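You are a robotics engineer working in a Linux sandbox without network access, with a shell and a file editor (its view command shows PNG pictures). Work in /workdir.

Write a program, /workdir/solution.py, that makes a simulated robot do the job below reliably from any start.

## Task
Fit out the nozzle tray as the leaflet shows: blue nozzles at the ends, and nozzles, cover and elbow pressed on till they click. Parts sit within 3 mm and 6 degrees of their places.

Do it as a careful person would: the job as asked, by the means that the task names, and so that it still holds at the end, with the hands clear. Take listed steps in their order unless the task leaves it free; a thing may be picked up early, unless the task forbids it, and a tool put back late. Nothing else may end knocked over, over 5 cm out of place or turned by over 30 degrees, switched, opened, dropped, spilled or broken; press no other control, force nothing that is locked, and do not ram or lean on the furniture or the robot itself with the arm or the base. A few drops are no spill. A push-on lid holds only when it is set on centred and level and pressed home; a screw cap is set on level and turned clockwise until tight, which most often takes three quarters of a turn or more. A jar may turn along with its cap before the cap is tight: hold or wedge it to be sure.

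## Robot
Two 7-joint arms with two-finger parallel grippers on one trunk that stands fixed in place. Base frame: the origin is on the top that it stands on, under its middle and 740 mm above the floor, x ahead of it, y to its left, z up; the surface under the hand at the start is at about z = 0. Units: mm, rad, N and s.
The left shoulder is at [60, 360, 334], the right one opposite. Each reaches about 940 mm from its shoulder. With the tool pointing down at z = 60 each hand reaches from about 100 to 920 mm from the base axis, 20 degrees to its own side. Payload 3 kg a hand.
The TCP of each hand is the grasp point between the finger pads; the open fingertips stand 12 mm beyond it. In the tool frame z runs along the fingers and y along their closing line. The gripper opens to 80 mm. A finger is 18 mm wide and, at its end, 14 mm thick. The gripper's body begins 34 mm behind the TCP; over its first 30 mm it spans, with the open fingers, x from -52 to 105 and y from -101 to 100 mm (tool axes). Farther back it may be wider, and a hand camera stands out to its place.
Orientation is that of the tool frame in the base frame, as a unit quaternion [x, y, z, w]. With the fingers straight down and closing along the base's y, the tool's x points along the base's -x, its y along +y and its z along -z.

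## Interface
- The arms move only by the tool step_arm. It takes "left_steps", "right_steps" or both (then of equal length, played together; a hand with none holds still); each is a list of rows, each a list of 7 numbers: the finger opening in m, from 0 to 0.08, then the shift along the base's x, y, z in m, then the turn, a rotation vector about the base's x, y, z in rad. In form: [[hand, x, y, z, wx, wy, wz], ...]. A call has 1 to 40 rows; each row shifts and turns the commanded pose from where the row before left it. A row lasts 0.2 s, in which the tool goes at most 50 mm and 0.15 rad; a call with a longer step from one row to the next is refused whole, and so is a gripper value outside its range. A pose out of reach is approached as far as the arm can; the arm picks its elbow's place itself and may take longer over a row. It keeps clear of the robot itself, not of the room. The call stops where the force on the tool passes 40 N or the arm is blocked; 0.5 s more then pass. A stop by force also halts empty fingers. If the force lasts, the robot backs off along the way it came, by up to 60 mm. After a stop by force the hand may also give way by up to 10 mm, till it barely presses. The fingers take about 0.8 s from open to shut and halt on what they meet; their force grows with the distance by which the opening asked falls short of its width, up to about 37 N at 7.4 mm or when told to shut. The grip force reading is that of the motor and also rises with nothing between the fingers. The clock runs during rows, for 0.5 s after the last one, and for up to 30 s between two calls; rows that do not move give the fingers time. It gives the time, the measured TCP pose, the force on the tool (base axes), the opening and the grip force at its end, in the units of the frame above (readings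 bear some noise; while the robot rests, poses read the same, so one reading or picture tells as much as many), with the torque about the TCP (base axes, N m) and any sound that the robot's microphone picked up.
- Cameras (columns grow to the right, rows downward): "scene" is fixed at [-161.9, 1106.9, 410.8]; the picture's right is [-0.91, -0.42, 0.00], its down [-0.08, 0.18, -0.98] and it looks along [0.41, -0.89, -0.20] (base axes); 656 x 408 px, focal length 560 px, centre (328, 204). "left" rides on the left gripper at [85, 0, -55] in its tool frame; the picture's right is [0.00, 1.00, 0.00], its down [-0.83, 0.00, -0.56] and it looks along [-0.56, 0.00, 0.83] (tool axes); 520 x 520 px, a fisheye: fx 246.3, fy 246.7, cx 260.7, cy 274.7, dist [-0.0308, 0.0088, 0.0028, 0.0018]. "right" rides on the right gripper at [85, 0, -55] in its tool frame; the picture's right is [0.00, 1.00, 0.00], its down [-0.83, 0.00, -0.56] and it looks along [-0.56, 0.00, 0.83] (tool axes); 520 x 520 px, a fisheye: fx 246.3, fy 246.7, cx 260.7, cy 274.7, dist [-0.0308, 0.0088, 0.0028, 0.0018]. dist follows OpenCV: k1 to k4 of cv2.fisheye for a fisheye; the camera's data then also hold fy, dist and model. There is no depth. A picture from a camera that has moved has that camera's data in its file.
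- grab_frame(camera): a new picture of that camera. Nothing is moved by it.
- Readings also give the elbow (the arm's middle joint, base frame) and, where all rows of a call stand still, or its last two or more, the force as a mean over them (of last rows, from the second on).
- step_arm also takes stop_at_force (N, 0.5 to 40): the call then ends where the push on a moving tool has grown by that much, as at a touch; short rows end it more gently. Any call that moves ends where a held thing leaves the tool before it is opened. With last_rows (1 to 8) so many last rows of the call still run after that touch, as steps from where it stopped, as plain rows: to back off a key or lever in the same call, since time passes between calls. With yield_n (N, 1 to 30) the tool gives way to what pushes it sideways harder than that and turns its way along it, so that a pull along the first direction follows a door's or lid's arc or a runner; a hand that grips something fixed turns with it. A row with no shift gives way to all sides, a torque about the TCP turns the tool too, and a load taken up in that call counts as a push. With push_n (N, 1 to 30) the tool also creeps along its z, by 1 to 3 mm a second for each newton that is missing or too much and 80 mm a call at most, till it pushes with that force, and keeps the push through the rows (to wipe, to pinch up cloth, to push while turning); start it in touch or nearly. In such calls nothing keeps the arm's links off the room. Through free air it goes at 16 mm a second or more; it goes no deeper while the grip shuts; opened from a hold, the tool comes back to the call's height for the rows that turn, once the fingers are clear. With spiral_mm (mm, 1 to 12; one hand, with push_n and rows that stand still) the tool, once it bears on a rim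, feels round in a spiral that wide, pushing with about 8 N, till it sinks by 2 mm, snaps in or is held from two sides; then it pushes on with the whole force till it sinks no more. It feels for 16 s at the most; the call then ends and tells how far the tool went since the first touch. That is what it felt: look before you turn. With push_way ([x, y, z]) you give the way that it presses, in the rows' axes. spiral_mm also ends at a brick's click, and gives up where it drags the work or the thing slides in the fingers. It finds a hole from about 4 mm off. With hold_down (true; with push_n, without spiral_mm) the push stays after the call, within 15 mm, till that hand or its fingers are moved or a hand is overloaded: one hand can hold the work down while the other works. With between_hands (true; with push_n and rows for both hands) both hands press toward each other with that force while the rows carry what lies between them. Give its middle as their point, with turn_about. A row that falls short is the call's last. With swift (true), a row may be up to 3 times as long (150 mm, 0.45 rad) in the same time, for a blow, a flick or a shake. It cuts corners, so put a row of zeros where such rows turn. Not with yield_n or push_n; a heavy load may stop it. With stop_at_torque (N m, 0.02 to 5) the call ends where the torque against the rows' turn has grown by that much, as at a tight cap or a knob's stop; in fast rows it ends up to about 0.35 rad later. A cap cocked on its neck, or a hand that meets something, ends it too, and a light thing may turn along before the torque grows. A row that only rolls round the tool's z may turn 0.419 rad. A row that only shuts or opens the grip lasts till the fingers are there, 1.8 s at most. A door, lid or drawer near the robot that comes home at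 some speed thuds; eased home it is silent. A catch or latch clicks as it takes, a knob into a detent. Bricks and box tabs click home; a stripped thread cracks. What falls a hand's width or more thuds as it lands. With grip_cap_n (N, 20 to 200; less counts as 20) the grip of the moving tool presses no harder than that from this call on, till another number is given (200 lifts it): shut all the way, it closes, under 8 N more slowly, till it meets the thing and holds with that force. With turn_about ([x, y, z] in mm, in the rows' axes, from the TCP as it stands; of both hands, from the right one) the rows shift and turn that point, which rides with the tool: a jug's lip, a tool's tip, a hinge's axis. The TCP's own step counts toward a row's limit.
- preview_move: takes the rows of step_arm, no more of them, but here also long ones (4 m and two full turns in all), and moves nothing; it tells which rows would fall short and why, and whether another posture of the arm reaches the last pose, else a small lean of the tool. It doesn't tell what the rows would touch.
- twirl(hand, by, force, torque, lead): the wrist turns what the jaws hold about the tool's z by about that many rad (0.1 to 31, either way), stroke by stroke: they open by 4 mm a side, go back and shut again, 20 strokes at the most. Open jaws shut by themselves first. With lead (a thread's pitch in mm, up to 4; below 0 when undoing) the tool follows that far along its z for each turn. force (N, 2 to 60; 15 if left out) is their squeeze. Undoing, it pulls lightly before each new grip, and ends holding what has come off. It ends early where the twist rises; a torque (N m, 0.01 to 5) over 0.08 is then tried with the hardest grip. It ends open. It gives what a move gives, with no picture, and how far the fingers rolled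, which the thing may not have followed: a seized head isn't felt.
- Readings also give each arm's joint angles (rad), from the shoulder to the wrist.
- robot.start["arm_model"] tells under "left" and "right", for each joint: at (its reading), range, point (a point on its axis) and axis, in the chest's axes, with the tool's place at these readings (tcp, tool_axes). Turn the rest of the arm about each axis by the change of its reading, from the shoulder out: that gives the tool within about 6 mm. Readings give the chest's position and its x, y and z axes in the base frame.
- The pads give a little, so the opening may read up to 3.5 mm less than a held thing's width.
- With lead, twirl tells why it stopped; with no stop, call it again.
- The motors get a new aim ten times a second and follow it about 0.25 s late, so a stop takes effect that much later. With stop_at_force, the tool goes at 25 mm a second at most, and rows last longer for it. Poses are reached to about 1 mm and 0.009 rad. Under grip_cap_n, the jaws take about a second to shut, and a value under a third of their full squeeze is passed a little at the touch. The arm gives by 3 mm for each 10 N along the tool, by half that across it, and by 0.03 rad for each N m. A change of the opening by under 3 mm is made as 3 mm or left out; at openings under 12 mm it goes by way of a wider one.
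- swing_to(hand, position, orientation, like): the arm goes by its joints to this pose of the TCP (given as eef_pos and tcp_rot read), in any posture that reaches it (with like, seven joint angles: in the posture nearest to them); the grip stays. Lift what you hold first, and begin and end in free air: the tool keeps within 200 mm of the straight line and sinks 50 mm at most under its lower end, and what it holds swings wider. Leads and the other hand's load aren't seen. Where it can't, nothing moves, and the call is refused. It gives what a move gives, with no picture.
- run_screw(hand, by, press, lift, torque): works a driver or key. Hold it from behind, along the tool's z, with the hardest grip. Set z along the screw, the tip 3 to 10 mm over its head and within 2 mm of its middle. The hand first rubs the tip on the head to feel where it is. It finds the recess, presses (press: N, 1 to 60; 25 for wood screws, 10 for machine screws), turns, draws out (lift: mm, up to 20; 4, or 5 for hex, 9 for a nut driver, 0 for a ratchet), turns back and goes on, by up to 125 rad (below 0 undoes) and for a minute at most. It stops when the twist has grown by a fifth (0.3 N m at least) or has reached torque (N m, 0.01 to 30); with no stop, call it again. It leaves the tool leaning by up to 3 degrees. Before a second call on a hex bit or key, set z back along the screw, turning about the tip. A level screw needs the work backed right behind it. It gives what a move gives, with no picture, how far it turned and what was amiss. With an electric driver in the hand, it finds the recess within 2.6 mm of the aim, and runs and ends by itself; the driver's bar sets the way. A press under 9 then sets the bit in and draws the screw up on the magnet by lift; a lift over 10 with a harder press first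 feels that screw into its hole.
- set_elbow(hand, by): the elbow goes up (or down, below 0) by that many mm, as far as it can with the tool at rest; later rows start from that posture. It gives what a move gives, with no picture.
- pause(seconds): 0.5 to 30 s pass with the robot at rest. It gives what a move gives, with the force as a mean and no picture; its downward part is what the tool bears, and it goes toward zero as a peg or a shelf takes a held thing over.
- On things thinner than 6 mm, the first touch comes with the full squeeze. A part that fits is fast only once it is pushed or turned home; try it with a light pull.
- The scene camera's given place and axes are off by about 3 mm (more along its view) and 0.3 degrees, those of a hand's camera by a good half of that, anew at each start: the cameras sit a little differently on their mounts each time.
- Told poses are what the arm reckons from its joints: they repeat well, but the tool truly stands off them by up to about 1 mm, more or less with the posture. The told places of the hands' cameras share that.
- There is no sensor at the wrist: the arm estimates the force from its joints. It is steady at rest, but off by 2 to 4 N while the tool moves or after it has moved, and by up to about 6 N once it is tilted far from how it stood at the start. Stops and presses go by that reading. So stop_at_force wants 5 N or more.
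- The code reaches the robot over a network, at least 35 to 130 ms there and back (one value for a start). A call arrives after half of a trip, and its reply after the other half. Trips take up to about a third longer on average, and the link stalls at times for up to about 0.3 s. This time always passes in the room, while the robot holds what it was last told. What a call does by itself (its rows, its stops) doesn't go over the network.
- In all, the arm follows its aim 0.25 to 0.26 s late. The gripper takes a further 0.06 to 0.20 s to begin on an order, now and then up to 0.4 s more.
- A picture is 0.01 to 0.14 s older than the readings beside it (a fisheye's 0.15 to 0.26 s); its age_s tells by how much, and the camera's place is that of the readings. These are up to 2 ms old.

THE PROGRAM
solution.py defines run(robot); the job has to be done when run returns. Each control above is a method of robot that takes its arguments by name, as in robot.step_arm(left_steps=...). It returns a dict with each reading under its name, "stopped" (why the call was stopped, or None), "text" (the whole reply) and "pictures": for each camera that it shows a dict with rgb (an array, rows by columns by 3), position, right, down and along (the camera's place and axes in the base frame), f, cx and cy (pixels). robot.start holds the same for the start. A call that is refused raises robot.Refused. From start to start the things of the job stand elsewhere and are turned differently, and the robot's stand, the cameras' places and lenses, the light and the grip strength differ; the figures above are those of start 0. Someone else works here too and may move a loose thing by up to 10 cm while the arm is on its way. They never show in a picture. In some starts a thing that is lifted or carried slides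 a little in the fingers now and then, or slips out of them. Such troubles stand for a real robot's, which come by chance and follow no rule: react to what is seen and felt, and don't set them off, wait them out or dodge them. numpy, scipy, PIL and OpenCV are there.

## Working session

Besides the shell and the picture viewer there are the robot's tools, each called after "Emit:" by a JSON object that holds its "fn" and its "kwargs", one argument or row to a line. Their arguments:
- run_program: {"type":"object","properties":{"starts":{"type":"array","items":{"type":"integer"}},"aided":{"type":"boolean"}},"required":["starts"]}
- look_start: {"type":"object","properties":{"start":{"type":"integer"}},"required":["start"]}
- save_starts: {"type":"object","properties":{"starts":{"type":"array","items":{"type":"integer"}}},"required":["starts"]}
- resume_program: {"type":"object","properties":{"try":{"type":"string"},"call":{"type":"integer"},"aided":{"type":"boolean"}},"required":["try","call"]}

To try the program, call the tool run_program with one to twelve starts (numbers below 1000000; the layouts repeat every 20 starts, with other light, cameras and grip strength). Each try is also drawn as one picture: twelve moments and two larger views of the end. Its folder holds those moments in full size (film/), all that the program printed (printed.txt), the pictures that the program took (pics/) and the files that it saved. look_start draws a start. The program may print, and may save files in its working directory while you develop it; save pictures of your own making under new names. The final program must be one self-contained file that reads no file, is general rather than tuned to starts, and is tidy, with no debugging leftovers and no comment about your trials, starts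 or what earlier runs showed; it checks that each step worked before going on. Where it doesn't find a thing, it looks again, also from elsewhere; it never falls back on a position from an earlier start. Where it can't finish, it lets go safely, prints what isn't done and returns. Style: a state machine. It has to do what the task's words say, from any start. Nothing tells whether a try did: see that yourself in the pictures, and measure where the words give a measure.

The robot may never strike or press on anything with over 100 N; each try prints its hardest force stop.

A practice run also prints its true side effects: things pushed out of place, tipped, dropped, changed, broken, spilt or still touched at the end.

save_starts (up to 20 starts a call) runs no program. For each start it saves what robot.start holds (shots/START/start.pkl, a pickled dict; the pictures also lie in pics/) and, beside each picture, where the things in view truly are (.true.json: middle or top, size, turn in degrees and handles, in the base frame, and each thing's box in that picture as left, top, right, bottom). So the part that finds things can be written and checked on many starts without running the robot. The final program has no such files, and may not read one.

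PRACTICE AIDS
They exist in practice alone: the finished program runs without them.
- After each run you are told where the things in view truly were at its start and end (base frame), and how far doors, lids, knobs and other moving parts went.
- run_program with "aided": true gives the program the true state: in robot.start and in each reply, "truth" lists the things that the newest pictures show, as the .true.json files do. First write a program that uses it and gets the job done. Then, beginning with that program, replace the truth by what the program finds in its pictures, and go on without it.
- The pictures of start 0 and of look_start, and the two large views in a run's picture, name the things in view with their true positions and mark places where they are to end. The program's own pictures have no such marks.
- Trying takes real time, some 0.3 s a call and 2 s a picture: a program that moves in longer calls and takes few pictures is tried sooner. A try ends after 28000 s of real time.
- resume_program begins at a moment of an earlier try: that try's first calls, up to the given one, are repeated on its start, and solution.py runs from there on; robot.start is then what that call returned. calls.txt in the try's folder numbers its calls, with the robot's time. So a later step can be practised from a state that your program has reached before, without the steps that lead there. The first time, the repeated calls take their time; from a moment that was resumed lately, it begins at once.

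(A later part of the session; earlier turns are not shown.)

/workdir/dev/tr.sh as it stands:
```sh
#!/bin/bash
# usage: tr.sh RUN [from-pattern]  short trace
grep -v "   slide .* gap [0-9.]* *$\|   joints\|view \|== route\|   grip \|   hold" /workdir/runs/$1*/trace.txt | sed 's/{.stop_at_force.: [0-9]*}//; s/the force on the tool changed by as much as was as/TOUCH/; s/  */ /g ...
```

```bash
cd /workdir; dev/tr.sh 033_start33 | tail -62 | cut -c1-170
```

```text
== recover [blue nozzle] t=445.1 call=252
== present [blue nozzle] t=446.8 call=253
 fit find_in_hand drip sup 0.47 at [259.1 -117.1 105.1] d [0. -0. 0.3] ERR [-0.9 2.9 0.1] tilt 0.2/7 yaw 14.3/-74.0
 fit find_in_hand drip sup 0.66 at [259.8 -119.3 104.5] d [0.3 -0.6 -0.5] ERR [-0.2 0.9 -0.6] tilt 2.7/7 yaw 14.3/-74.0
 fit find_base liner sup 0.70 at [249. -206.9 35.3] d [-0.3 0.3 1.3] ERR [-2. 2.1 1.3] tilt 0.1/0 yaw -90.3/90.0
 fit find_in_hand drip sup 0.64 at [249.6 -83.1 55.3] d [0. 0. 0.] ERR [-0.4 0.9 -0.7] tilt 0.1/4 yaw 14.3/-74.0
 fit find_in_hand drip sup 0.73 at [250. -84.3 55. ] d [-0.1 0.5 0.5] ERR [-0.1 -0. -1. ] tilt 5.5/4 yaw 14.7/-74.0
 fit find_base liner sup 0.52 at [249.7 -206.8 34.3] d [-0.3 1. 0.3] ERR [-1.3 2.2 0.3] tilt 0.0/0 yaw -89.7/90.0
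== insert [blue nozzle] t=451.1 call=257
 feel left at [248.5 -80.2 59.8] goal [248.3 -79.9 51.3] F [-0.3, 0.2, -1.0] gap 15.0 TOUCH 
 push left at [248.6 -80.3 59.8] goal [248.2 -80. 57.8] F [-1.1, 2.0, 4.3] gap 15.0 
 push left at [248.6 -80.4 59.8] goal [248.2 -80. 55.8] F [-1.9, 3.4, 9.1] gap 15.0 
 push left at [248.6 -80.7 59.7] goal [248.2 -80. 53.8] F [-0.5, 3.4, 13.2] gap 15.0 
 push left at [248.8 -82. 59.4] goal [248.2 -80. 51.8] F [-2.1, 1.2, 17.2] gap 15.0 
 push left at [249.3 -82.8 59. ] goal [248.2 -80. 49.8] F [-1.0, 0.9, 21.0] gap 15.0 
 push left at [249.4 -83.3 58.9] goal [248.2 -80. 47.8] F [-1.4, 0.2, 22.9] gap 15.0 
 push left at [250. -85.2 58.1] goal [248.2 -80. 45.8] F [-2.0, -3.3, 25.8] gap 15.3 
 push left at [249.5 -84.4 58.3] goal [248.2 -80. 52.4] F [0.3, -5.7, 10.4] gap 15.3 
 fit find_in_hand drip sup 0.36 at [250.1 -86.2 40.4] d [0. 0. 0.3] ERR [0.1 -1.1 -1.6] tilt 0.8/6 yaw 15.3/-73.0
 fit find_in_hand drip sup 0.62 at [249.9 -85.7 40.5] d [-0.1 0.2 0.2] ERR [0. -1.1 -1.5] tilt 7.8/6 yaw 14.4/-73.0
== press [blue nozzle] t=466.3 call=270
 feel left at [249.3 -82.7 61.1] goal [249.1 -82.8 61.3] F [-0.9, 0.6, -0.5] gap 0.0 
 push left at [249.3 -82.7 61.2] goal [249.1 -82.8 61.3] F [-0.9, 0.6, -0.5] gap 0.0 
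 push left at [249.3 -82.7 61.2] goal [249.1 -82.8 61.3] F [-0.8, 0.7, -0.4] gap 0.0 
== check [blue nozzle] t=473.1 call=275
 fit check drip sup 0.33 at [246.6 -83.6 34.3] d [-0.5 0.2 -0.1] ERR [-4.4 17.4 -4.7] tilt 0.1/90 yaw 15.3/1.0
 !! Trouble it does not sit in its seat
== recover [blue nozzle] t=474.1 call=277
== choose [blue nozzle] t=477.1 call=279
 part [373.5 -51. 19.3] up=False sc=0.78 grip right cost 36.2 w8 o15 at [367.2 -66.9 24.6] yaw 68 lean 15 room -7.5 cpu 0.4
== inspect [blue nozzle] t=477.1 call=279
 part [372.9 -51.3 19.5] up=False sc=0.79 grip right cost 39.5 w8 o15 at [365.7 -67.5 27.7] yaw 66 lean 15 room -8.2 cpu 1.1
== free [blue nozzle] t=486.5 call=282
 feel right at [372.2 -45.9 39.9] goal [372.1 -46.3 35.5] F [0.0, -1.0, 0.2] gap 0.0 TOUCH 
== choose [blue nozzle] t=498.1 call=287
 part [392.5 -51.3 19.5] up=False sc=0.79 grip right cost 1.1 w8 o20 at [386.1 -65.5 25.6] yaw 66 lean 0 room 3.6 cpu 0.4
== inspect [blue nozzle] t=498.1 call=287
 part [386.9 -47.9 19.5] up=False sc=0.76 grip right cost 3.9 w8 o20 at [381. -62.4 25.5] yaw 68 lean 0 room 3.4 cpu 1.1
== approach [blue nozzle] t=500.7 call=289
 fit approach drip sup 0.92 at [386.2 -50.4 19.2] d [0.6 0.8 -0.3] ERR [-0.7 0.4 -0.8] tilt 90.4/90 yaw 159.0/-21.0
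== pick [blue nozzle] t=503.7 call=291
 feel right at [381.9 -62.1 25.3] goal [381.9 -61.6 25.3] F [-0.9, 0.2, 0.5] gap 20.4 
== hand_over [blue nozzle] t=510.5 call=295
 swing left [-0.1 -0.7 -0.6 2.7 -0.4 1.1 -0.4] -> [-1.3 1. 1.9 2.6 -0.6 0.5 1.1] err [0.2 -0.1 0.2]
 fit hand_over drip sup 0.84 at [411.1 -46.4 139. ] d [1.2 -0. -0.6] ERR [0. 0.7 -0.9] tilt 44.4/44 yaw 179.5/-8.0
 feel left at [410.8 -32. 153.5] goal [410.6 -32.4 153.3] F [-1.5, 0.5, -0.4] gap 32.4 
 swing right [-0.1 -0.5 0.7 2.6 0.4 0.9 -1.2] -> [0.6 -0.4 0. 2.6 0. 0.9 -0.9] err [0.1 0.3 -0.6]
 swing left [-0.8 0.3 1.8 2.3 -0.3 0.9 1.1] -> [0.8 -0. 0.1 2.3 0. 0.9 0.9] err [0.4 0.2 0.3]
== present [blue nozzle] t=544.6 call=311
 fit find_in_hand drip sup 0.78 at [249. -117.5 101.7] d [-0.1 -0. -0. ] ERR [-1. 0.5 -0.3] tilt 0.2/1 yaw 90.5/-99.0
 fit find_in_hand drip sup 0.76 at [249. -118.1 101.3] d [-0.1 0.4 0.5] ERR [-1. -0.1 -0.7] tilt 0.8/1 yaw 90.3/-99.0
 fit find_base liner sup 0.68 at [249.2 -207.5 34.7] d [-0.5 0.4 0.7] ERR [-1.8 1.5 0.7] tilt 0.1/0 yaw -90.2/90.0
 fit find_in_hand drip sup 0.86 at [249.7 -82.5 55.1] d [0.2 -0. -0. ] ERR [-0.3 0.5 -0.9] tilt 0.3/1 yaw 90.0/-99.0
 fit find_in_hand drip sup 0.85 at [249.7 -82.8 54.9] d [0.2 0.7 0.8] ERR [-0.4 0.2 -1.1] tilt 0.5/1 yaw 90.2/-99.0
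 fit find_base liner sup 0.71 at [249.7 -207.2 34.4] d [0.5 0.3 0.4] ERR [-1.3 1.8 0.4] tilt 0.0/0 yaw -90.0/90.0
== insert [blue nozzle] t=550.5 call=315
 feel left at [249.7 -81.9 65.9] goal [249.7 -81.9 53.9] F [-0.4, 0.4, -0.3] gap 15.0 TOUCH 
 !! Trouble it has landed 11 mm above its seat and 2 mm beside it
== finish [blue nozzle] t=554.1 call=317
== lay_down [blue nozzle] t=555.5 call=318
 feel left at [418.6 -10.5 44. ] goal [418.4 -10.1 43.6] F [-0.1, 0.8, 1.7] gap 15.0 
END 567.2 ['blue nozzle', 'blue nozzle', 'cone', 'cover', 'elbow']
```

```bash
cd /workdir; sed -n 334,340p runs/033_start20/calls.txt; cat > solution.py <<'E'
def run(robot):
    def tr(r):
        return [(t['name'][:6],t['centre'],t['tilt']) for t in r.get('truth') or [] if t['name'] in('splash cone','tray liner','nozzle tray')]
    def st(dz,g=0.0,dx=0,dy=0):
        r=robot.step_arm(left_steps=[[g,dx/2000,dy/2000,dz/2000,0,0,0]]*2+[[g,0,0,0,0,0,0]]*2)
        print(dz,r['left_eef_pos'],r['left_ft_force'],r['left_finger_gap'],r.get('heard'),r['stopped'],tr(r)); return r
    robot.grab_frame(camera='left'); st(0)
    for i in range(12):
        r=st(-1.5)
        if r['left_ft_force'][2]>22: break
    r=robot.grab_frame(camera='left'); print(tr(r))
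E
```

```text
334 612.1 s grab_frame
335 614.6 s step_arm
336 614.7 s grab_frame
337 616.1 s step_arm
338 618.6 s step_arm
339 620.1 s step_arm
340 626.0 s step_arm
```

Emit:
{"fn": "resume_program", "kwargs": {
  "try": "033_start20",
  "call": 338,
  "aided": true
}}

```text
start 20: the program ran to its end; ended at 633 s after 12 calls; force stops 1, the hardest at 40 N; side effects: wt cone is still touched; picture: runs/037_start20/film.png
truly, at the start (base frame, mm): tray liner middle [440.0, 80.0, 30.0], turned -90.0 degrees; splash cone middle [332.0, -154.0, 23.0], turned 41.0 degrees; white drip nozzle middle [351.0, 245.0, 20.0], turned 82.0 degrees; white drip nozzle middle [312.0, 99.0, 20.0], turned -26.0 degrees; blue drip nozzle middle [371.0, 178.0, 20.0], turned 35.0 degrees; white drip nozzle middle [340.0, 68.0, 28.0], turned -90.0 degrees; white drip nozzle middle [360.0, -76.0, 20.0], turned 59.0 degrees; blue drip nozzle middle [385.0, -7.0, 20.0], turned 105.0 degrees; tray cover middle [440.0, -300.0, 25.0], turned -90.0 degrees; feed elbow middle [331.0, -387.0, 20.0], turned -18.0 degrees; tray leaflet middle [624.0, -110.0, 133.0], turned -91.0 degrees; tray kit board middle [335.0, -110.0, 16.0], turned -90.0 degrees
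truly, at the end (base frame, mm): tray liner middle [249.0, -110.0, 40.0], turned 90.0 degrees; splash cone middle [250.0, -111.0, 53.0], turned 116.0 degrees; white drip nozzle middle [250.0, -74.0, 37.0], turned -132.0 degrees; white drip nozzle middle [250.0, -191.0, 37.0], turned 131.0 degrees; blue drip nozzle middle [249.0, -235.0, 38.0], turned 140.0 degrees; white drip nozzle middle [250.0, -31.0, 37.0], turned -45.0 degrees; white drip nozzle middle [250.0, -147.0, 38.0], turned 107.0 degrees; blue drip nozzle middle [250.0, 13.0, 37.0], turned 167.0 degrees; tray cover middle [440.0, -300.0, 25.0], turned -90.0 degrees; feed elbow middle [331.0, -387.0, 20.0], turned -18.0 degrees; nozzle tray middle [250.0, -111.0, 35.0], turned -90.0 degrees; tray kit board middle [335.0, -110.0, 16.0], turned -90.0 degrees; tray leaflet middle [624.0, -110.0, 133.0], turned -91.0 degrees
0 [250.0, -110.3, 67.3] [1.2, -0.1, 1.4] 27.0 None None [('tray l', [249.0, -110.0, 40.0], 0), ('splash', [249.0, -110.0, 57.0], 1), ('nozzle', [250.0, -110.0, 35.0], 0)]
-1.5 [249.9, -110.2, 67.2] [1.2, 0.5, 4.2] 27.0 None None [('tray l', [249.0, -110.0, 40.0], 0), ('splash', [249.0, -110.0, 57.0], 1), ('nozzle', [250.0, -110.0, 35.0], 0)]
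-1.5 [250.1, -110.6, 67.2] [0.6, 1.9, 9.0] 27.0 None None [('tray l', [249.0, -110.0, 40.0], 0), ('splash', [249.0, -110.0, 57.0], 1), ('nozzle', [250.0, -110.0, 35.0], 0)]
-1.5 [250.2, -111.1, 67.4] [0.6, 2.5, 11.3] 27.0 None None [('tray l', [249.0, -110.0, 40.0], 0), ('splash', [249.0, -110.0, 57.0], 1), ('nozzle', [250.0, -110.0, 35.0], 0)]
-1.5 [250.5, -111.6, 65.6] [1.3, 1.3, 13.2] 27.0 None None [('tray l', [249.0, -110.0, 40.0], 0), ('splash', [250.0, -111.0, 56.0], 0), ('nozzle', [250.0, -110.0, 35.0], 0)]
-1.5 [250.5, -111.6, 65.2] [0.5, 2.2, 14.9] 27.0 None None [('tray l', [249.0, -110.0, 40.0], 0), ('splash', [249.0, -111.0, 55.0], 0), ('nozzle', [250.0, -111.0, 35.0], 0)]
-1.5 [250.5, -111.7, 65.1] [0.2, 3.7, 18.5] 27.0 None None [('tray l', [249.0, -110.0, 40.0], 0), ('splash', [250.0, -111.0, 55.0], 1), ('nozzle', [250.0, -111.0, 35.0], 0)]
-1.5 [251.0, -111.8, 63.3] [1.6, 3.7, 20.5] 27.0 None None [('tray l', [249.0, -110.0, 40.0], 0), ('splash', [250.0, -111.0, 53.0], 4), ('nozzle', [250.0, -111.0, 35.0], 0)]
-1.5 [250.8, -111.7, 62.6] [0.2, 2.1, 21.1] 27.0 None None [('tray l', [249.0, -110.0, 40.0], 0), ('splash', [250.0, -111.0, 53.0], 4), ('nozzle', [250.0, -111.0, 35.0], 0)]
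-1.5 [250.8, -111.8, 62.5] [2.1, 3.6, 22.7] 27.0 None None [('tray l', [249.0, -110.0, 40.0], 0), ('splash', [250.0, -111.0, 53.0], 4), ('nozzle', [250.0, -111.0, 35.0], 0)]
[('tray l', [249.0, -110.0, 40.0], 0), ('splash', [250.0, -111.0, 53.0], 4), ('nozzle', [250.0, -111.0, 35.0], 0)]
```

```bash
cd /workdir; grep -A4 "== insert \[cone" runs/*/trace.txt | grep -v "joints\|view" | cut -c1-210; grep -B22 "== insert \[cone" runs/033_start20/trace.txt | grep -v joints | cut -c1-200; grep -n "view.*present" runs/033_start20/trace.txt | tail -6; grep -l -i cone runs/0[01]*/printed.txt
```

```text
runs/027_start23/trace.txt:== insert [cone] t=540.5 call=262
runs/027_start23/trace.txt-   feel right {'stop_at_force': 8} at [ 250.9 -110.8   54. ] goal [ 249.8 -110.3   52.1] F [-0.5, 0.0, 2.0] gap 27.1  the force on the tool changed by as much as was as 
runs/027_start23/trace.txt-   grip right  at [ 250.9 -110.8   54. ] goal [ 249.8 -110.3   54. ] F [-0.2, 0.0, 1.5] gap 32.1   
--
runs/029_start23/trace.txt:== insert [cone] t=560.0 call=300
runs/029_start23/trace.txt-   feel left {'stop_at_force': 8} at [ 250.7 -112.3   71. ] goal [ 250.3 -109.7   53.5] F [0.7, -1.4, -0.3] gap 26.9  the force on the tool changed by as much as was as 
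runs/029_start23/trace.txt-   !! Trouble it has landed 16 mm above its seat
runs/029_start23/trace.txt-== recover [cone] t=563.4 call=302
--
runs/029_start23/trace.txt:== insert [cone] t=569.0 call=307
runs/029_start23/trace.txt-   feel left {'stop_at_force': 8} at [ 251.1 -110.9   69.3] goal [ 250.4 -109.6   53.5] F [0.6, -0.7, -0.8] gap 26.9  the force on the tool changed by as much as was as 
runs/029_start23/trace.txt-   !! Trouble it has landed 15 mm above its seat
runs/029_start23/trace.txt-== recover [cone] t=572.8 call=309
--
runs/029_start23/trace.txt:== insert [cone] t=578.3 call=314
runs/029_start23/trace.txt-   feel left {'stop_at_force': 8} at [ 251.6 -112.3   69.9] goal [ 251.1 -110.    53. ] F [-0.3, -0.2, 0.0] gap 26.9  the force on the tool changed by as much as was as 
runs/029_start23/trace.txt-   !! Trouble it has landed 16 mm above its seat
runs/029_start23/trace.txt-== finish [cone] t=581.6 call=316
--
runs/033_start20/trace.txt:== insert [cone] t=614.6 call=336
runs/033_start20/trace.txt-   feel left {'stop_at_force': 8} at [ 250.9 -110.    66.7] goal [ 250.5 -109.5   53.4] F [1.3, 1.2, 2.3] gap 27.0  the force on the tool changed by as much as was as 
runs/033_start20/trace.txt-   !! Trouble it has landed 12 mm above its seat and 1 mm beside it
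runs/033_start20/trace.txt-== recover [cone] t=618.6 call=338
   view 49 left approach tool [ 332.3 -152.8   74.4] aimerr [-0.1  0.3 -0.3]
   fit approach cone sup 0.92 at [ 332.6 -153.3   12. ] d [ 0.2  0.  -0.3] ERR [ 0.7  0.8 -0. ] tilt 0.4/0 yaw -0.0/41.0
== pick [cone] t=601.3 call=328
   feel left {'stop_at_force': 8} at [ 332.4 -154.    32.7] goal [ 332.5 -153.7   32.5] F [1.6, 0.4, 1.1] gap 39.4   
   grip left  at [ 332.4 -154.    32.8] goal [ 332.5 -153.7   32.5] F [1.5, 0.5, 1.4] gap 27.0   
== route [cone] t=608.5 call=332
== present [cone] t=608.5 call=332
   view 50 left present tool [ 280.4 -127.2  122.8] aimerr [-0.3 -0.7  0.7]
   fit find_in_hand cone sup 0.79 at [ 279.5 -126.7  102.1] d [ 0.1 -0.   0.1] ERR [0.6 1.3 0.1] tilt 0.4/1 yaw 75.2/117.0
   fit find_in_hand cone sup 0.80 at [ 279.6 -126.8  102. ] d [ 1.6 -0.9 -1. ] ERR [0.7 1.2 0. ] tilt 0.9/1 yaw 75.3/117.0
   hold [ 0.8 -0.  20.7] change [-0.1  0.  -0.1] [0.1 0.1 0.1]
   fit find_base liner sup 0.95 at [ 249.2 -109.5   34. ] d [-0.4 -0.3  0. ] ERR [0.2 0.5 0. ] tilt 0.0/0 yaw -89.5/90.0
   view 51 left present tool [ 249.2 -110.4   79.3] aimerr [-0.6 -0.2  0.5]
   fit find_in_hand cone sup 0.76 at [ 248.4 -109.8   58.8] d [-0.1 -0.   0.1] ERR [ 0.4  0.1 -0.2] tilt 0.3/1 yaw 75.6/117.0
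   fit find_in_hand cone sup 0.77 at [ 248.2 -109.7   58.9] d [-0.3  0.1  0.2] ERR [ 0.3  0.2 -0.1] tilt 0.7/1 yaw 75.7/117.0
   hold [ 0.8 -0.1 20.6] change [ 0.  -0.1 -0.1] [0.1 0.1 0. ]
   fit find_base liner sup 0.83 at [ 249.7 -109.1   33.8] d [-0.5  0.4 -0.2] ERR [ 0.7  0.9 -0.2] tilt 0.0/0 yaw -90.0/90.0
== insert [cone] t=614.6 call=336
521:   view 50 left present tool [ 280.4 -127.2  122.8] aimerr [-0.3 -0.7  0.7]
527:   view 51 left present tool [ 249.2 -110.4   79.3] aimerr [-0.6 -0.2  0.5]
541:   view 52 left present tool [218.3 -91.4 122. ] aimerr [-0.2 -0.3  0.1]
552:   view 53 left present tool [218.8 -90.8 122.1] aimerr [0.2 0.1 0.1]
563:   view 54 left present tool [219.1 -91.3 122.2] aimerr [ 0.4 -0.1  0.1]
574:   view 55 left present tool [218.  -90.9 121.8] aimerr [-0.5  0.2 -0.2]
runs/015_start23/printed.txt
runs/018_start23/printed.txt
runs/019_start23/printed.txt
```

```bash
cd /workdir; cat > solution.py <<'E'
def run(robot):
    def tr(r):
        return [(t['name'][:6],t['centre'],t['tilt']) for t in r.get('truth') or [] if t['name'] in('splash cone','tray liner','nozzle tray')]
    def st(dz,g=0.0,dx=0,dy=0):
        r=robot.step_arm(left_steps=[[g,dx/2000,dy/2000,dz/2000,0,0,0]]*2+[[g,0,0,0,0,0,0]]*2)
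        print(dz,r['left_eef_pos'],r['left_ft_force'],r['left_finger_gap'],r.get('heard'),r['stopped'],tr(r)); return r
    robot.grab_frame(camera='left'); st(0,.034); st(0,.034); st(24,.034); robot.grab_frame(camera='left'); st(0,.010); st(0,.010)
    st(-8,.010)
    for i in range(16):
        r=st(-1.5,.010)
        if r['left_ft_force'][2]>30: break
    st(20,.010); r=robot.grab_frame(camera='left'); print(tr(r))
E
```

```text
(no output)
```

Emit:
{"fn": "resume_program", "kwargs": {
  "try": "033_start20",
  "call": 338,
  "aided": true
}}

```text
start 20: the program ran to its end; ended at 651 s after 25 calls; force stops 0; side effects: none; picture: runs/038_start20/film.png
truly, at the start (base frame, mm): tray liner middle [440.0, 80.0, 30.0], turned -90.0 degrees; splash cone middle [332.0, -154.0, 23.0], turned 41.0 degrees; white drip nozzle middle [351.0, 245.0, 20.0], turned 82.0 degrees; white drip nozzle middle [312.0, 99.0, 20.0], turned -26.0 degrees; blue drip nozzle middle [371.0, 178.0, 20.0], turned 35.0 degrees; white drip nozzle middle [340.0, 68.0, 28.0], turned -90.0 degrees; white drip nozzle middle [360.0, -76.0, 20.0], turned 59.0 degrees; blue drip nozzle middle [385.0, -7.0, 20.0], turned 105.0 degrees; tray cover middle [440.0, -300.0, 25.0], turned -90.0 degrees; feed elbow middle [331.0, -387.0, 20.0], turned -18.0 degrees; tray leaflet middle [624.0, -110.0, 133.0], turned -91.0 degrees; tray kit board middle [335.0, -110.0, 16.0], turned -90.0 degrees
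truly, at the end (base frame, mm): tray liner middle [249.0, -110.0, 40.0], turned 90.0 degrees; splash cone middle [249.0, -110.0, 51.0], turned 115.0 degrees; white drip nozzle middle [250.0, -74.0, 37.0], turned -132.0 degrees; white drip nozzle middle [249.0, -191.0, 37.0], turned 131.0 degrees; blue drip nozzle middle [249.0, -235.0, 38.0], turned 140.0 degrees; white drip nozzle middle [250.0, -30.0, 37.0], turned -45.0 degrees; white drip nozzle middle [250.0, -146.0, 38.0], turned 107.0 degrees; blue drip nozzle middle [250.0, 14.0, 37.0], turned 167.0 degrees; tray cover middle [440.0, -300.0, 25.0], turned -90.0 degrees; feed elbow middle [331.0, -387.0, 20.0], turned -18.0 degrees; nozzle tray middle [250.0, -110.0, 35.0], turned -90.0 degrees; tray kit board middle [335.0, -110.0, 16.0], turned -90.0 degrees; tray leaflet middle [624.0, -110.0, 133.0], turned -91.0 degrees
ne None [('tray l', [249.0, -110.0, 40.0], 0), ('splash', [249.0, -110.0, 57.0], 1), ('nozzle', [250.0, -110.0, 35.0], 0)]
-1.5 [249.7, -110.8, 79.0] [-0.3, 1.7, 6.1] 10.0 None None [('tray l', [249.0, -110.0, 40.0], 0), ('splash', [249.0, -110.0, 57.0], 1), ('nozzle', [250.0, -110.0, 35.0], 0)]
-1.5 [250.0, -111.1, 78.8] [0.3, 1.1, 8.3] 10.0 None None [('tray l', [249.0, -110.0, 40.0], 0), ('splash', [250.0, -111.0, 57.0], 2), ('nozzle', [250.0, -110.0, 35.0], 0)]
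-1.5 [250.5, -111.7, 78.4] [0.5, 0.7, 12.6] 10.0 None None [('tray l', [249.0, -110.0, 40.0], 0), ('splash', [250.0, -111.0, 57.0], 4), ('nozzle', [250.0, -110.0, 35.0], 0)]
-1.5 [250.5, -111.6, 77.1] [0.3, 1.0, 12.4] 10.2 None None [('tray l', [249.0, -110.0, 40.0], 0), ('splash', [250.0, -111.0, 55.0], 4), ('nozzle', [250.0, -110.0, 35.0], 0)]
-1.5 [250.9, -112.0, 76.6] [-0.1, 1.3, 13.8] 10.2 None None [('tray l', [249.0, -110.0, 40.0], 0), ('splash', [250.0, -111.0, 55.0], 6), ('nozzle', [250.0, -110.0, 35.0], 0)]
-1.5 [250.9, -112.1, 76.4] [1.2, 1.9, 16.7] 10.2 None None [('tray l', [249.0, -110.0, 40.0], 0), ('splash', [250.0, -111.0, 55.0], 6), ('nozzle', [250.0, -110.0, 35.0], 0)]
-1.5 [251.4, -112.4, 75.2] [0.8, 1.0, 19.0] 10.2 None None [('tray l', [249.0, -110.0, 40.0], 0), ('splash', [250.0, -111.0, 54.0], 8), ('nozzle', [250.0, -110.0, 35.0], 0)]
-1.5 [251.4, -112.3, 74.1] [2.2, -0.5, 20.0] 10.4 None None [('tray l', [249.0, -110.0, 40.0], 0), ('splash', [250.0, -111.0, 52.0], 9), ('nozzle', [250.0, -110.0, 35.0], 0)]
-1.5 [251.3, -112.5, 74.0] [0.6, 3.4, 25.8] 10.4 None None [('tray l', [249.0, -110.0, 40.0], 0), ('splash', [250.0, -111.0, 52.0], 9), ('nozzle', [250.0, -111.0, 35.0], 0)]
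-1.5 [251.3, -112.3, 73.6] [1.4, 1.7, 26.5] 10.4 None None [('tray l', [249.0, -110.0, 40.0], 0), ('splash', [250.0, -111.0, 52.0], 8), ('nozzle', [250.0, -111.0, 35.0], 0)]
-1.5 [251.1, -112.5, 73.1] [-0.2, 4.7, 30.0] 10.5 None None [('tray l', [249.0, -110.0, 40.0], 0), ('splash', [250.0, -111.0, 52.0], 8), ('nozzle', [250.0, -111.0, 35.0], 0)]
-1.5 [251.1, -112.5, 72.7] [-0.4, 5.8, 32.3] 10.5 None None [('tray l', [249.0, -110.0, 40.0], 0), ('splash', [250.0, -111.0, 51.0], 8), ('nozzle', [250.0, -111.0, 35.0], 0)]
20 [249.8, -110.6, 78.8] [0.8, 2.3, -0.4] 9.9 None None [('tray l', [249.0, -110.0, 40.0], 0), ('splash', [249.0, -110.0, 51.0], 8), ('nozzle', [250.0, -110.0, 35.0], 0)]
[('tray l', [249.0, -110.0, 40.0], 0), ('splash', [249.0, -110.0, 51.0], 8), ('nozzle', [250.0, -110.0, 35.0], 0)]
```

```bash
cd /workdir; head -c 1500 runs/038_start20/printed.txt; cat > solution.py <<'E'
def run(robot):
    def tr(r):
        return [(t['name'][:3],[int(c) for c in t['centre']],t['tilt'],t['yaw']) for t in r.get('truth') or [] if t['name'] in('splash cone','tray liner')]
    def st(dz,g=0.0,w=0.0):
        r=robot.step_arm(left_steps=[[g,0,0,dz/4000,0,0,w],[g,0,0,dz/4000,0,0,-w],[g,0,0,dz/4000,0,0,-w],[g,0,0,dz/4000,0,0,w]]+[[g,0,0,0,0,0,0]]*2)
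        print(dz,r['left_eef_pos'],r['left_ft_force'],r['left_ft_torque'][2],r['left_finger_gap'],r['stopped'],tr(r)); return r
    robot.grab_frame(camera='left'); st(0)
    for i in range(12):
        r=st(-1.5,w=.13)
        if r['left_ft_force'][2]>22: break
    st(4); st(0,.034);st(25,.034); r=robot.grab_frame(camera='left'); print(tr(r))
E
```

```text
0 [249.9, -110.0, 67.2] [1.8, 1.4, 1.2] 34.0 None None [('tray l', [249.0, -110.0, 40.0], 0), ('splash', [249.0, -110.0, 57.0], 1), ('nozzle', [250.0, -110.0, 35.0], 0)]
0 [249.9, -110.0, 67.2] [1.8, 1.4, 1.2] 34.0 None None [('tray l', [249.0, -110.0, 40.0], 0), ('splash', [249.0, -110.0, 57.0], 1), ('nozzle', [250.0, -110.0, 35.0], 0)]
24 [249.8, -110.6, 91.1] [1.4, 0.5, -1.7] 34.0 None None [('tray l', [249.0, -110.0, 40.0], 0), ('splash', [249.0, -110.0, 57.0], 1), ('nozzle', [250.0, -110.0, 35.0], 0)]
0 [249.7, -110.6, 91.1] [1.3, 0.6, -1.7] 9.9 None None [('tray l', [249.0, -110.0, 40.0], 0), ('splash', [249.0, -110.0, 57.0], 1), ('nozzle', [250.0, -110.0, 35.0], 0)]
0 [249.7, -110.6, 91.0] [1.3, 0.6, -1.7] 9.9 None None [('tray l', [249.0, -110.0, 40.0], 0), ('splash', [249.0, -110.0, 57.0], 1), ('nozzle', [250.0, -110.0, 35.0], 0)]
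-8 [249.6, -110.4, 83.4] [2.2, 0.8, 1.2] 9.9 None None [('tray l', [249.0, -110.0, 40.0], 0), ('splash', [249.0, -110.0, 57.0], 1), ('nozzle', [250.0, -110.0, 35.0], 0)]
-1.5 [249.7, -110.5, 81.6] [1.3, -1.1, 1.7] 9.9 None None [('tray l', [249.0, -110.0, 40.0], 0), ('splash', [249.0, -110.0, 57.0], 1), ('nozzle', [250.0, -110.0, 35.0], 0)]
-1.5 [249.8, -110.5, 80.5] [0.5, 0.4, 2.3] 9.9 None None [('tray l', [249.0, -110.0, 40.0], 0), ('splash', [249.0, -110.0, 57.0], 1), ('nozzle', [250.0, -110.0, 35.0], 0)]
-1.5 [249.7, -110.5, 79.2] [0.4, 0.2, 1.9] 10.0 None None [('tray l', [249.0, -110.0, 40.0], 0), ('splash', [249.0, -110.0, 57.0], 1)
```

Emit:
{"fn": "resume_program", "kwargs": {
  "try": "033_start20",
  "call": 338,
  "aided": true
}}

```text
start 20: the program ran to its end; ended at 648 s after 18 calls; force stops 0; side effects: none; picture: runs/039_start20/film.png
truly, at the start (base frame, mm): tray liner middle [440.0, 80.0, 30.0], turned -90.0 degrees; splash cone middle [332.0, -154.0, 23.0], turned 41.0 degrees; white drip nozzle middle [351.0, 245.0, 20.0], turned 82.0 degrees; white drip nozzle middle [312.0, 99.0, 20.0], turned -26.0 degrees; blue drip nozzle middle [371.0, 178.0, 20.0], turned 35.0 degrees; white drip nozzle middle [340.0, 68.0, 28.0], turned -90.0 degrees; white drip nozzle middle [360.0, -76.0, 20.0], turned 59.0 degrees; blue drip nozzle middle [385.0, -7.0, 20.0], turned 105.0 degrees; tray cover middle [440.0, -300.0, 25.0], turned -90.0 degrees; feed elbow middle [331.0, -387.0, 20.0], turned -18.0 degrees; tray leaflet middle [624.0, -110.0, 133.0], turned -91.0 degrees; tray kit board middle [335.0, -110.0, 16.0], turned -90.0 degrees
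truly, at the end (base frame, mm): tray liner middle [249.0, -110.0, 40.0], turned 90.0 degrees; splash cone middle [249.0, -110.0, 45.0], turned 107.0 degrees; white drip nozzle middle [250.0, -74.0, 37.0], turned -132.0 degrees; white drip nozzle middle [249.0, -190.0, 37.0], turned 131.0 degrees; blue drip nozzle middle [249.0, -235.0, 38.0], turned 140.0 degrees; white drip nozzle middle [250.0, -30.0, 37.0], turned -45.0 degrees; white drip nozzle middle [250.0, -147.0, 38.0], turned 106.0 degrees; blue drip nozzle middle [250.0, 14.0, 37.0], turned 167.0 degrees; tray cover middle [440.0, -300.0, 25.0], turned -90.0 degrees; feed elbow middle [331.0, -387.0, 20.0], turned -18.0 degrees; nozzle tray middle [250.0, -110.0, 35.0], turned -90.0 degrees; tray kit board middle [335.0, -110.0, 16.0], turned -90.0 degrees; tray leaflet middle [624.0, -110.0, 133.0], turned -91.0 degrees
0 [249.8, -110.1, 67.3] [1.5, -0.4, 1.6] 0.0 27.0 None [('tra', [249, -109, 40], 0, 90.0), ('spl', [249, -110, 57], 1, 117.0)]
-1.5 [250.0, -110.8, 67.0] [-0.8, 1.3, 4.6] -0.01 27.0 None [('tra', [250, -110, 40], 0, 90.0), ('spl', [249, -110, 57], 0, 117.0)]
-1.5 [249.9, -111.3, 66.2] [2.5, 0.8, 6.6] -0.01 27.0 None [('tra', [249, -110, 40], 0, 90.0), ('spl', [249, -111, 56], 0, 116.0)]
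-1.5 [249.9, -111.2, 65.1] [2.1, 0.3, 7.0] -0.05 27.0 None [('tra', [249, -110, 40], 0, 90.0), ('spl', [249, -111, 55], 1, 116.0)]
-1.5 [249.7, -111.5, 64.1] [1.8, 0.8, 7.1] -0.1 27.0 None [('tra', [249, -110, 40], 0, 90.0), ('spl', [249, -111, 54], 1, 116.0)]
-1.5 [249.8, -111.5, 62.7] [1.2, 0.5, 9.4] -0.11 27.0 None [('tra', [249, -110, 40], 0, 90.0), ('spl', [249, -111, 53], 0, 116.0)]
-1.5 [249.6, -111.7, 61.7] [-0.2, 0.2, 9.7] -0.06 27.0 None [('tra', [249, -110, 40], 0, 90.0), ('spl', [249, -111, 51], 0, 116.0)]
-1.5 [249.8, -111.5, 60.1] [1.7, -0.2, 9.3] -0.03 27.0 None [('tra', [249, -110, 40], 0, 90.0), ('spl', [249, -111, 50], 0, 116.0)]
-1.5 [249.6, -111.6, 58.8] [0.1, 1.1, 9.7] -0.11 27.0 None [('tra', [249, -110, 40], 0, 90.0), ('spl', [249, -111, 48], 0, 116.0)]
-1.5 [250.0, -111.4, 57.3] [1.9, 2.7, 10.5] 0.0 27.0 None [('tra', [249, -110, 40], 0, 90.0), ('spl', [249, -111, 47], 1, 116.0)]
-1.5 [250.1, -111.7, 55.8] [-0.2, 1.7, 12.0] 0.01 27.0 None [('tra', [249, -110, 40], 0, 90.0), ('spl', [249, -111, 45], 0, 116.0)]
-1.5 [250.3, -111.8, 54.8] [0.7, -0.3, 11.2] -0.06 26.9 None [('tra', [249, -111, 40], 0, 90.0), ('spl', [249, -111, 45], 0, 114.0)]
-1.5 [250.7, -111.9, 53.4] [2.3, 1.6, 13.5] -0.11 26.5 None [('tra', [250, -111, 40], 0, 90.0), ('spl', [250, -111, 45], 0, 106.0)]
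4 [249.9, -111.2, 53.5] [1.9, -1.6, 3.4] 0.07 26.5 None [('tra', [249, -110, 40], 0, 90.0), ('spl', [249, -110, 45], 0, 107.0)]
0 [249.5, -110.7, 51.9] [1.7, -0.1, 0.7] -0.02 33.7 None [('tra', [249, -110, 40], 0, 90.0), ('spl', [249, -110, 45], 0, 107.0)]
25 [250.0, -110.4, 76.8] [0.3, -1.5, -1.9] -0.17 33.7 None [('tra', [249, -110, 40], 0, 90.0), ('spl', [249, -110, 45], 0, 107.0)]
[('tra', [249, -110, 40], 0, 90.0), ('spl', [249, -110, 45], 0, 107.0)]
```

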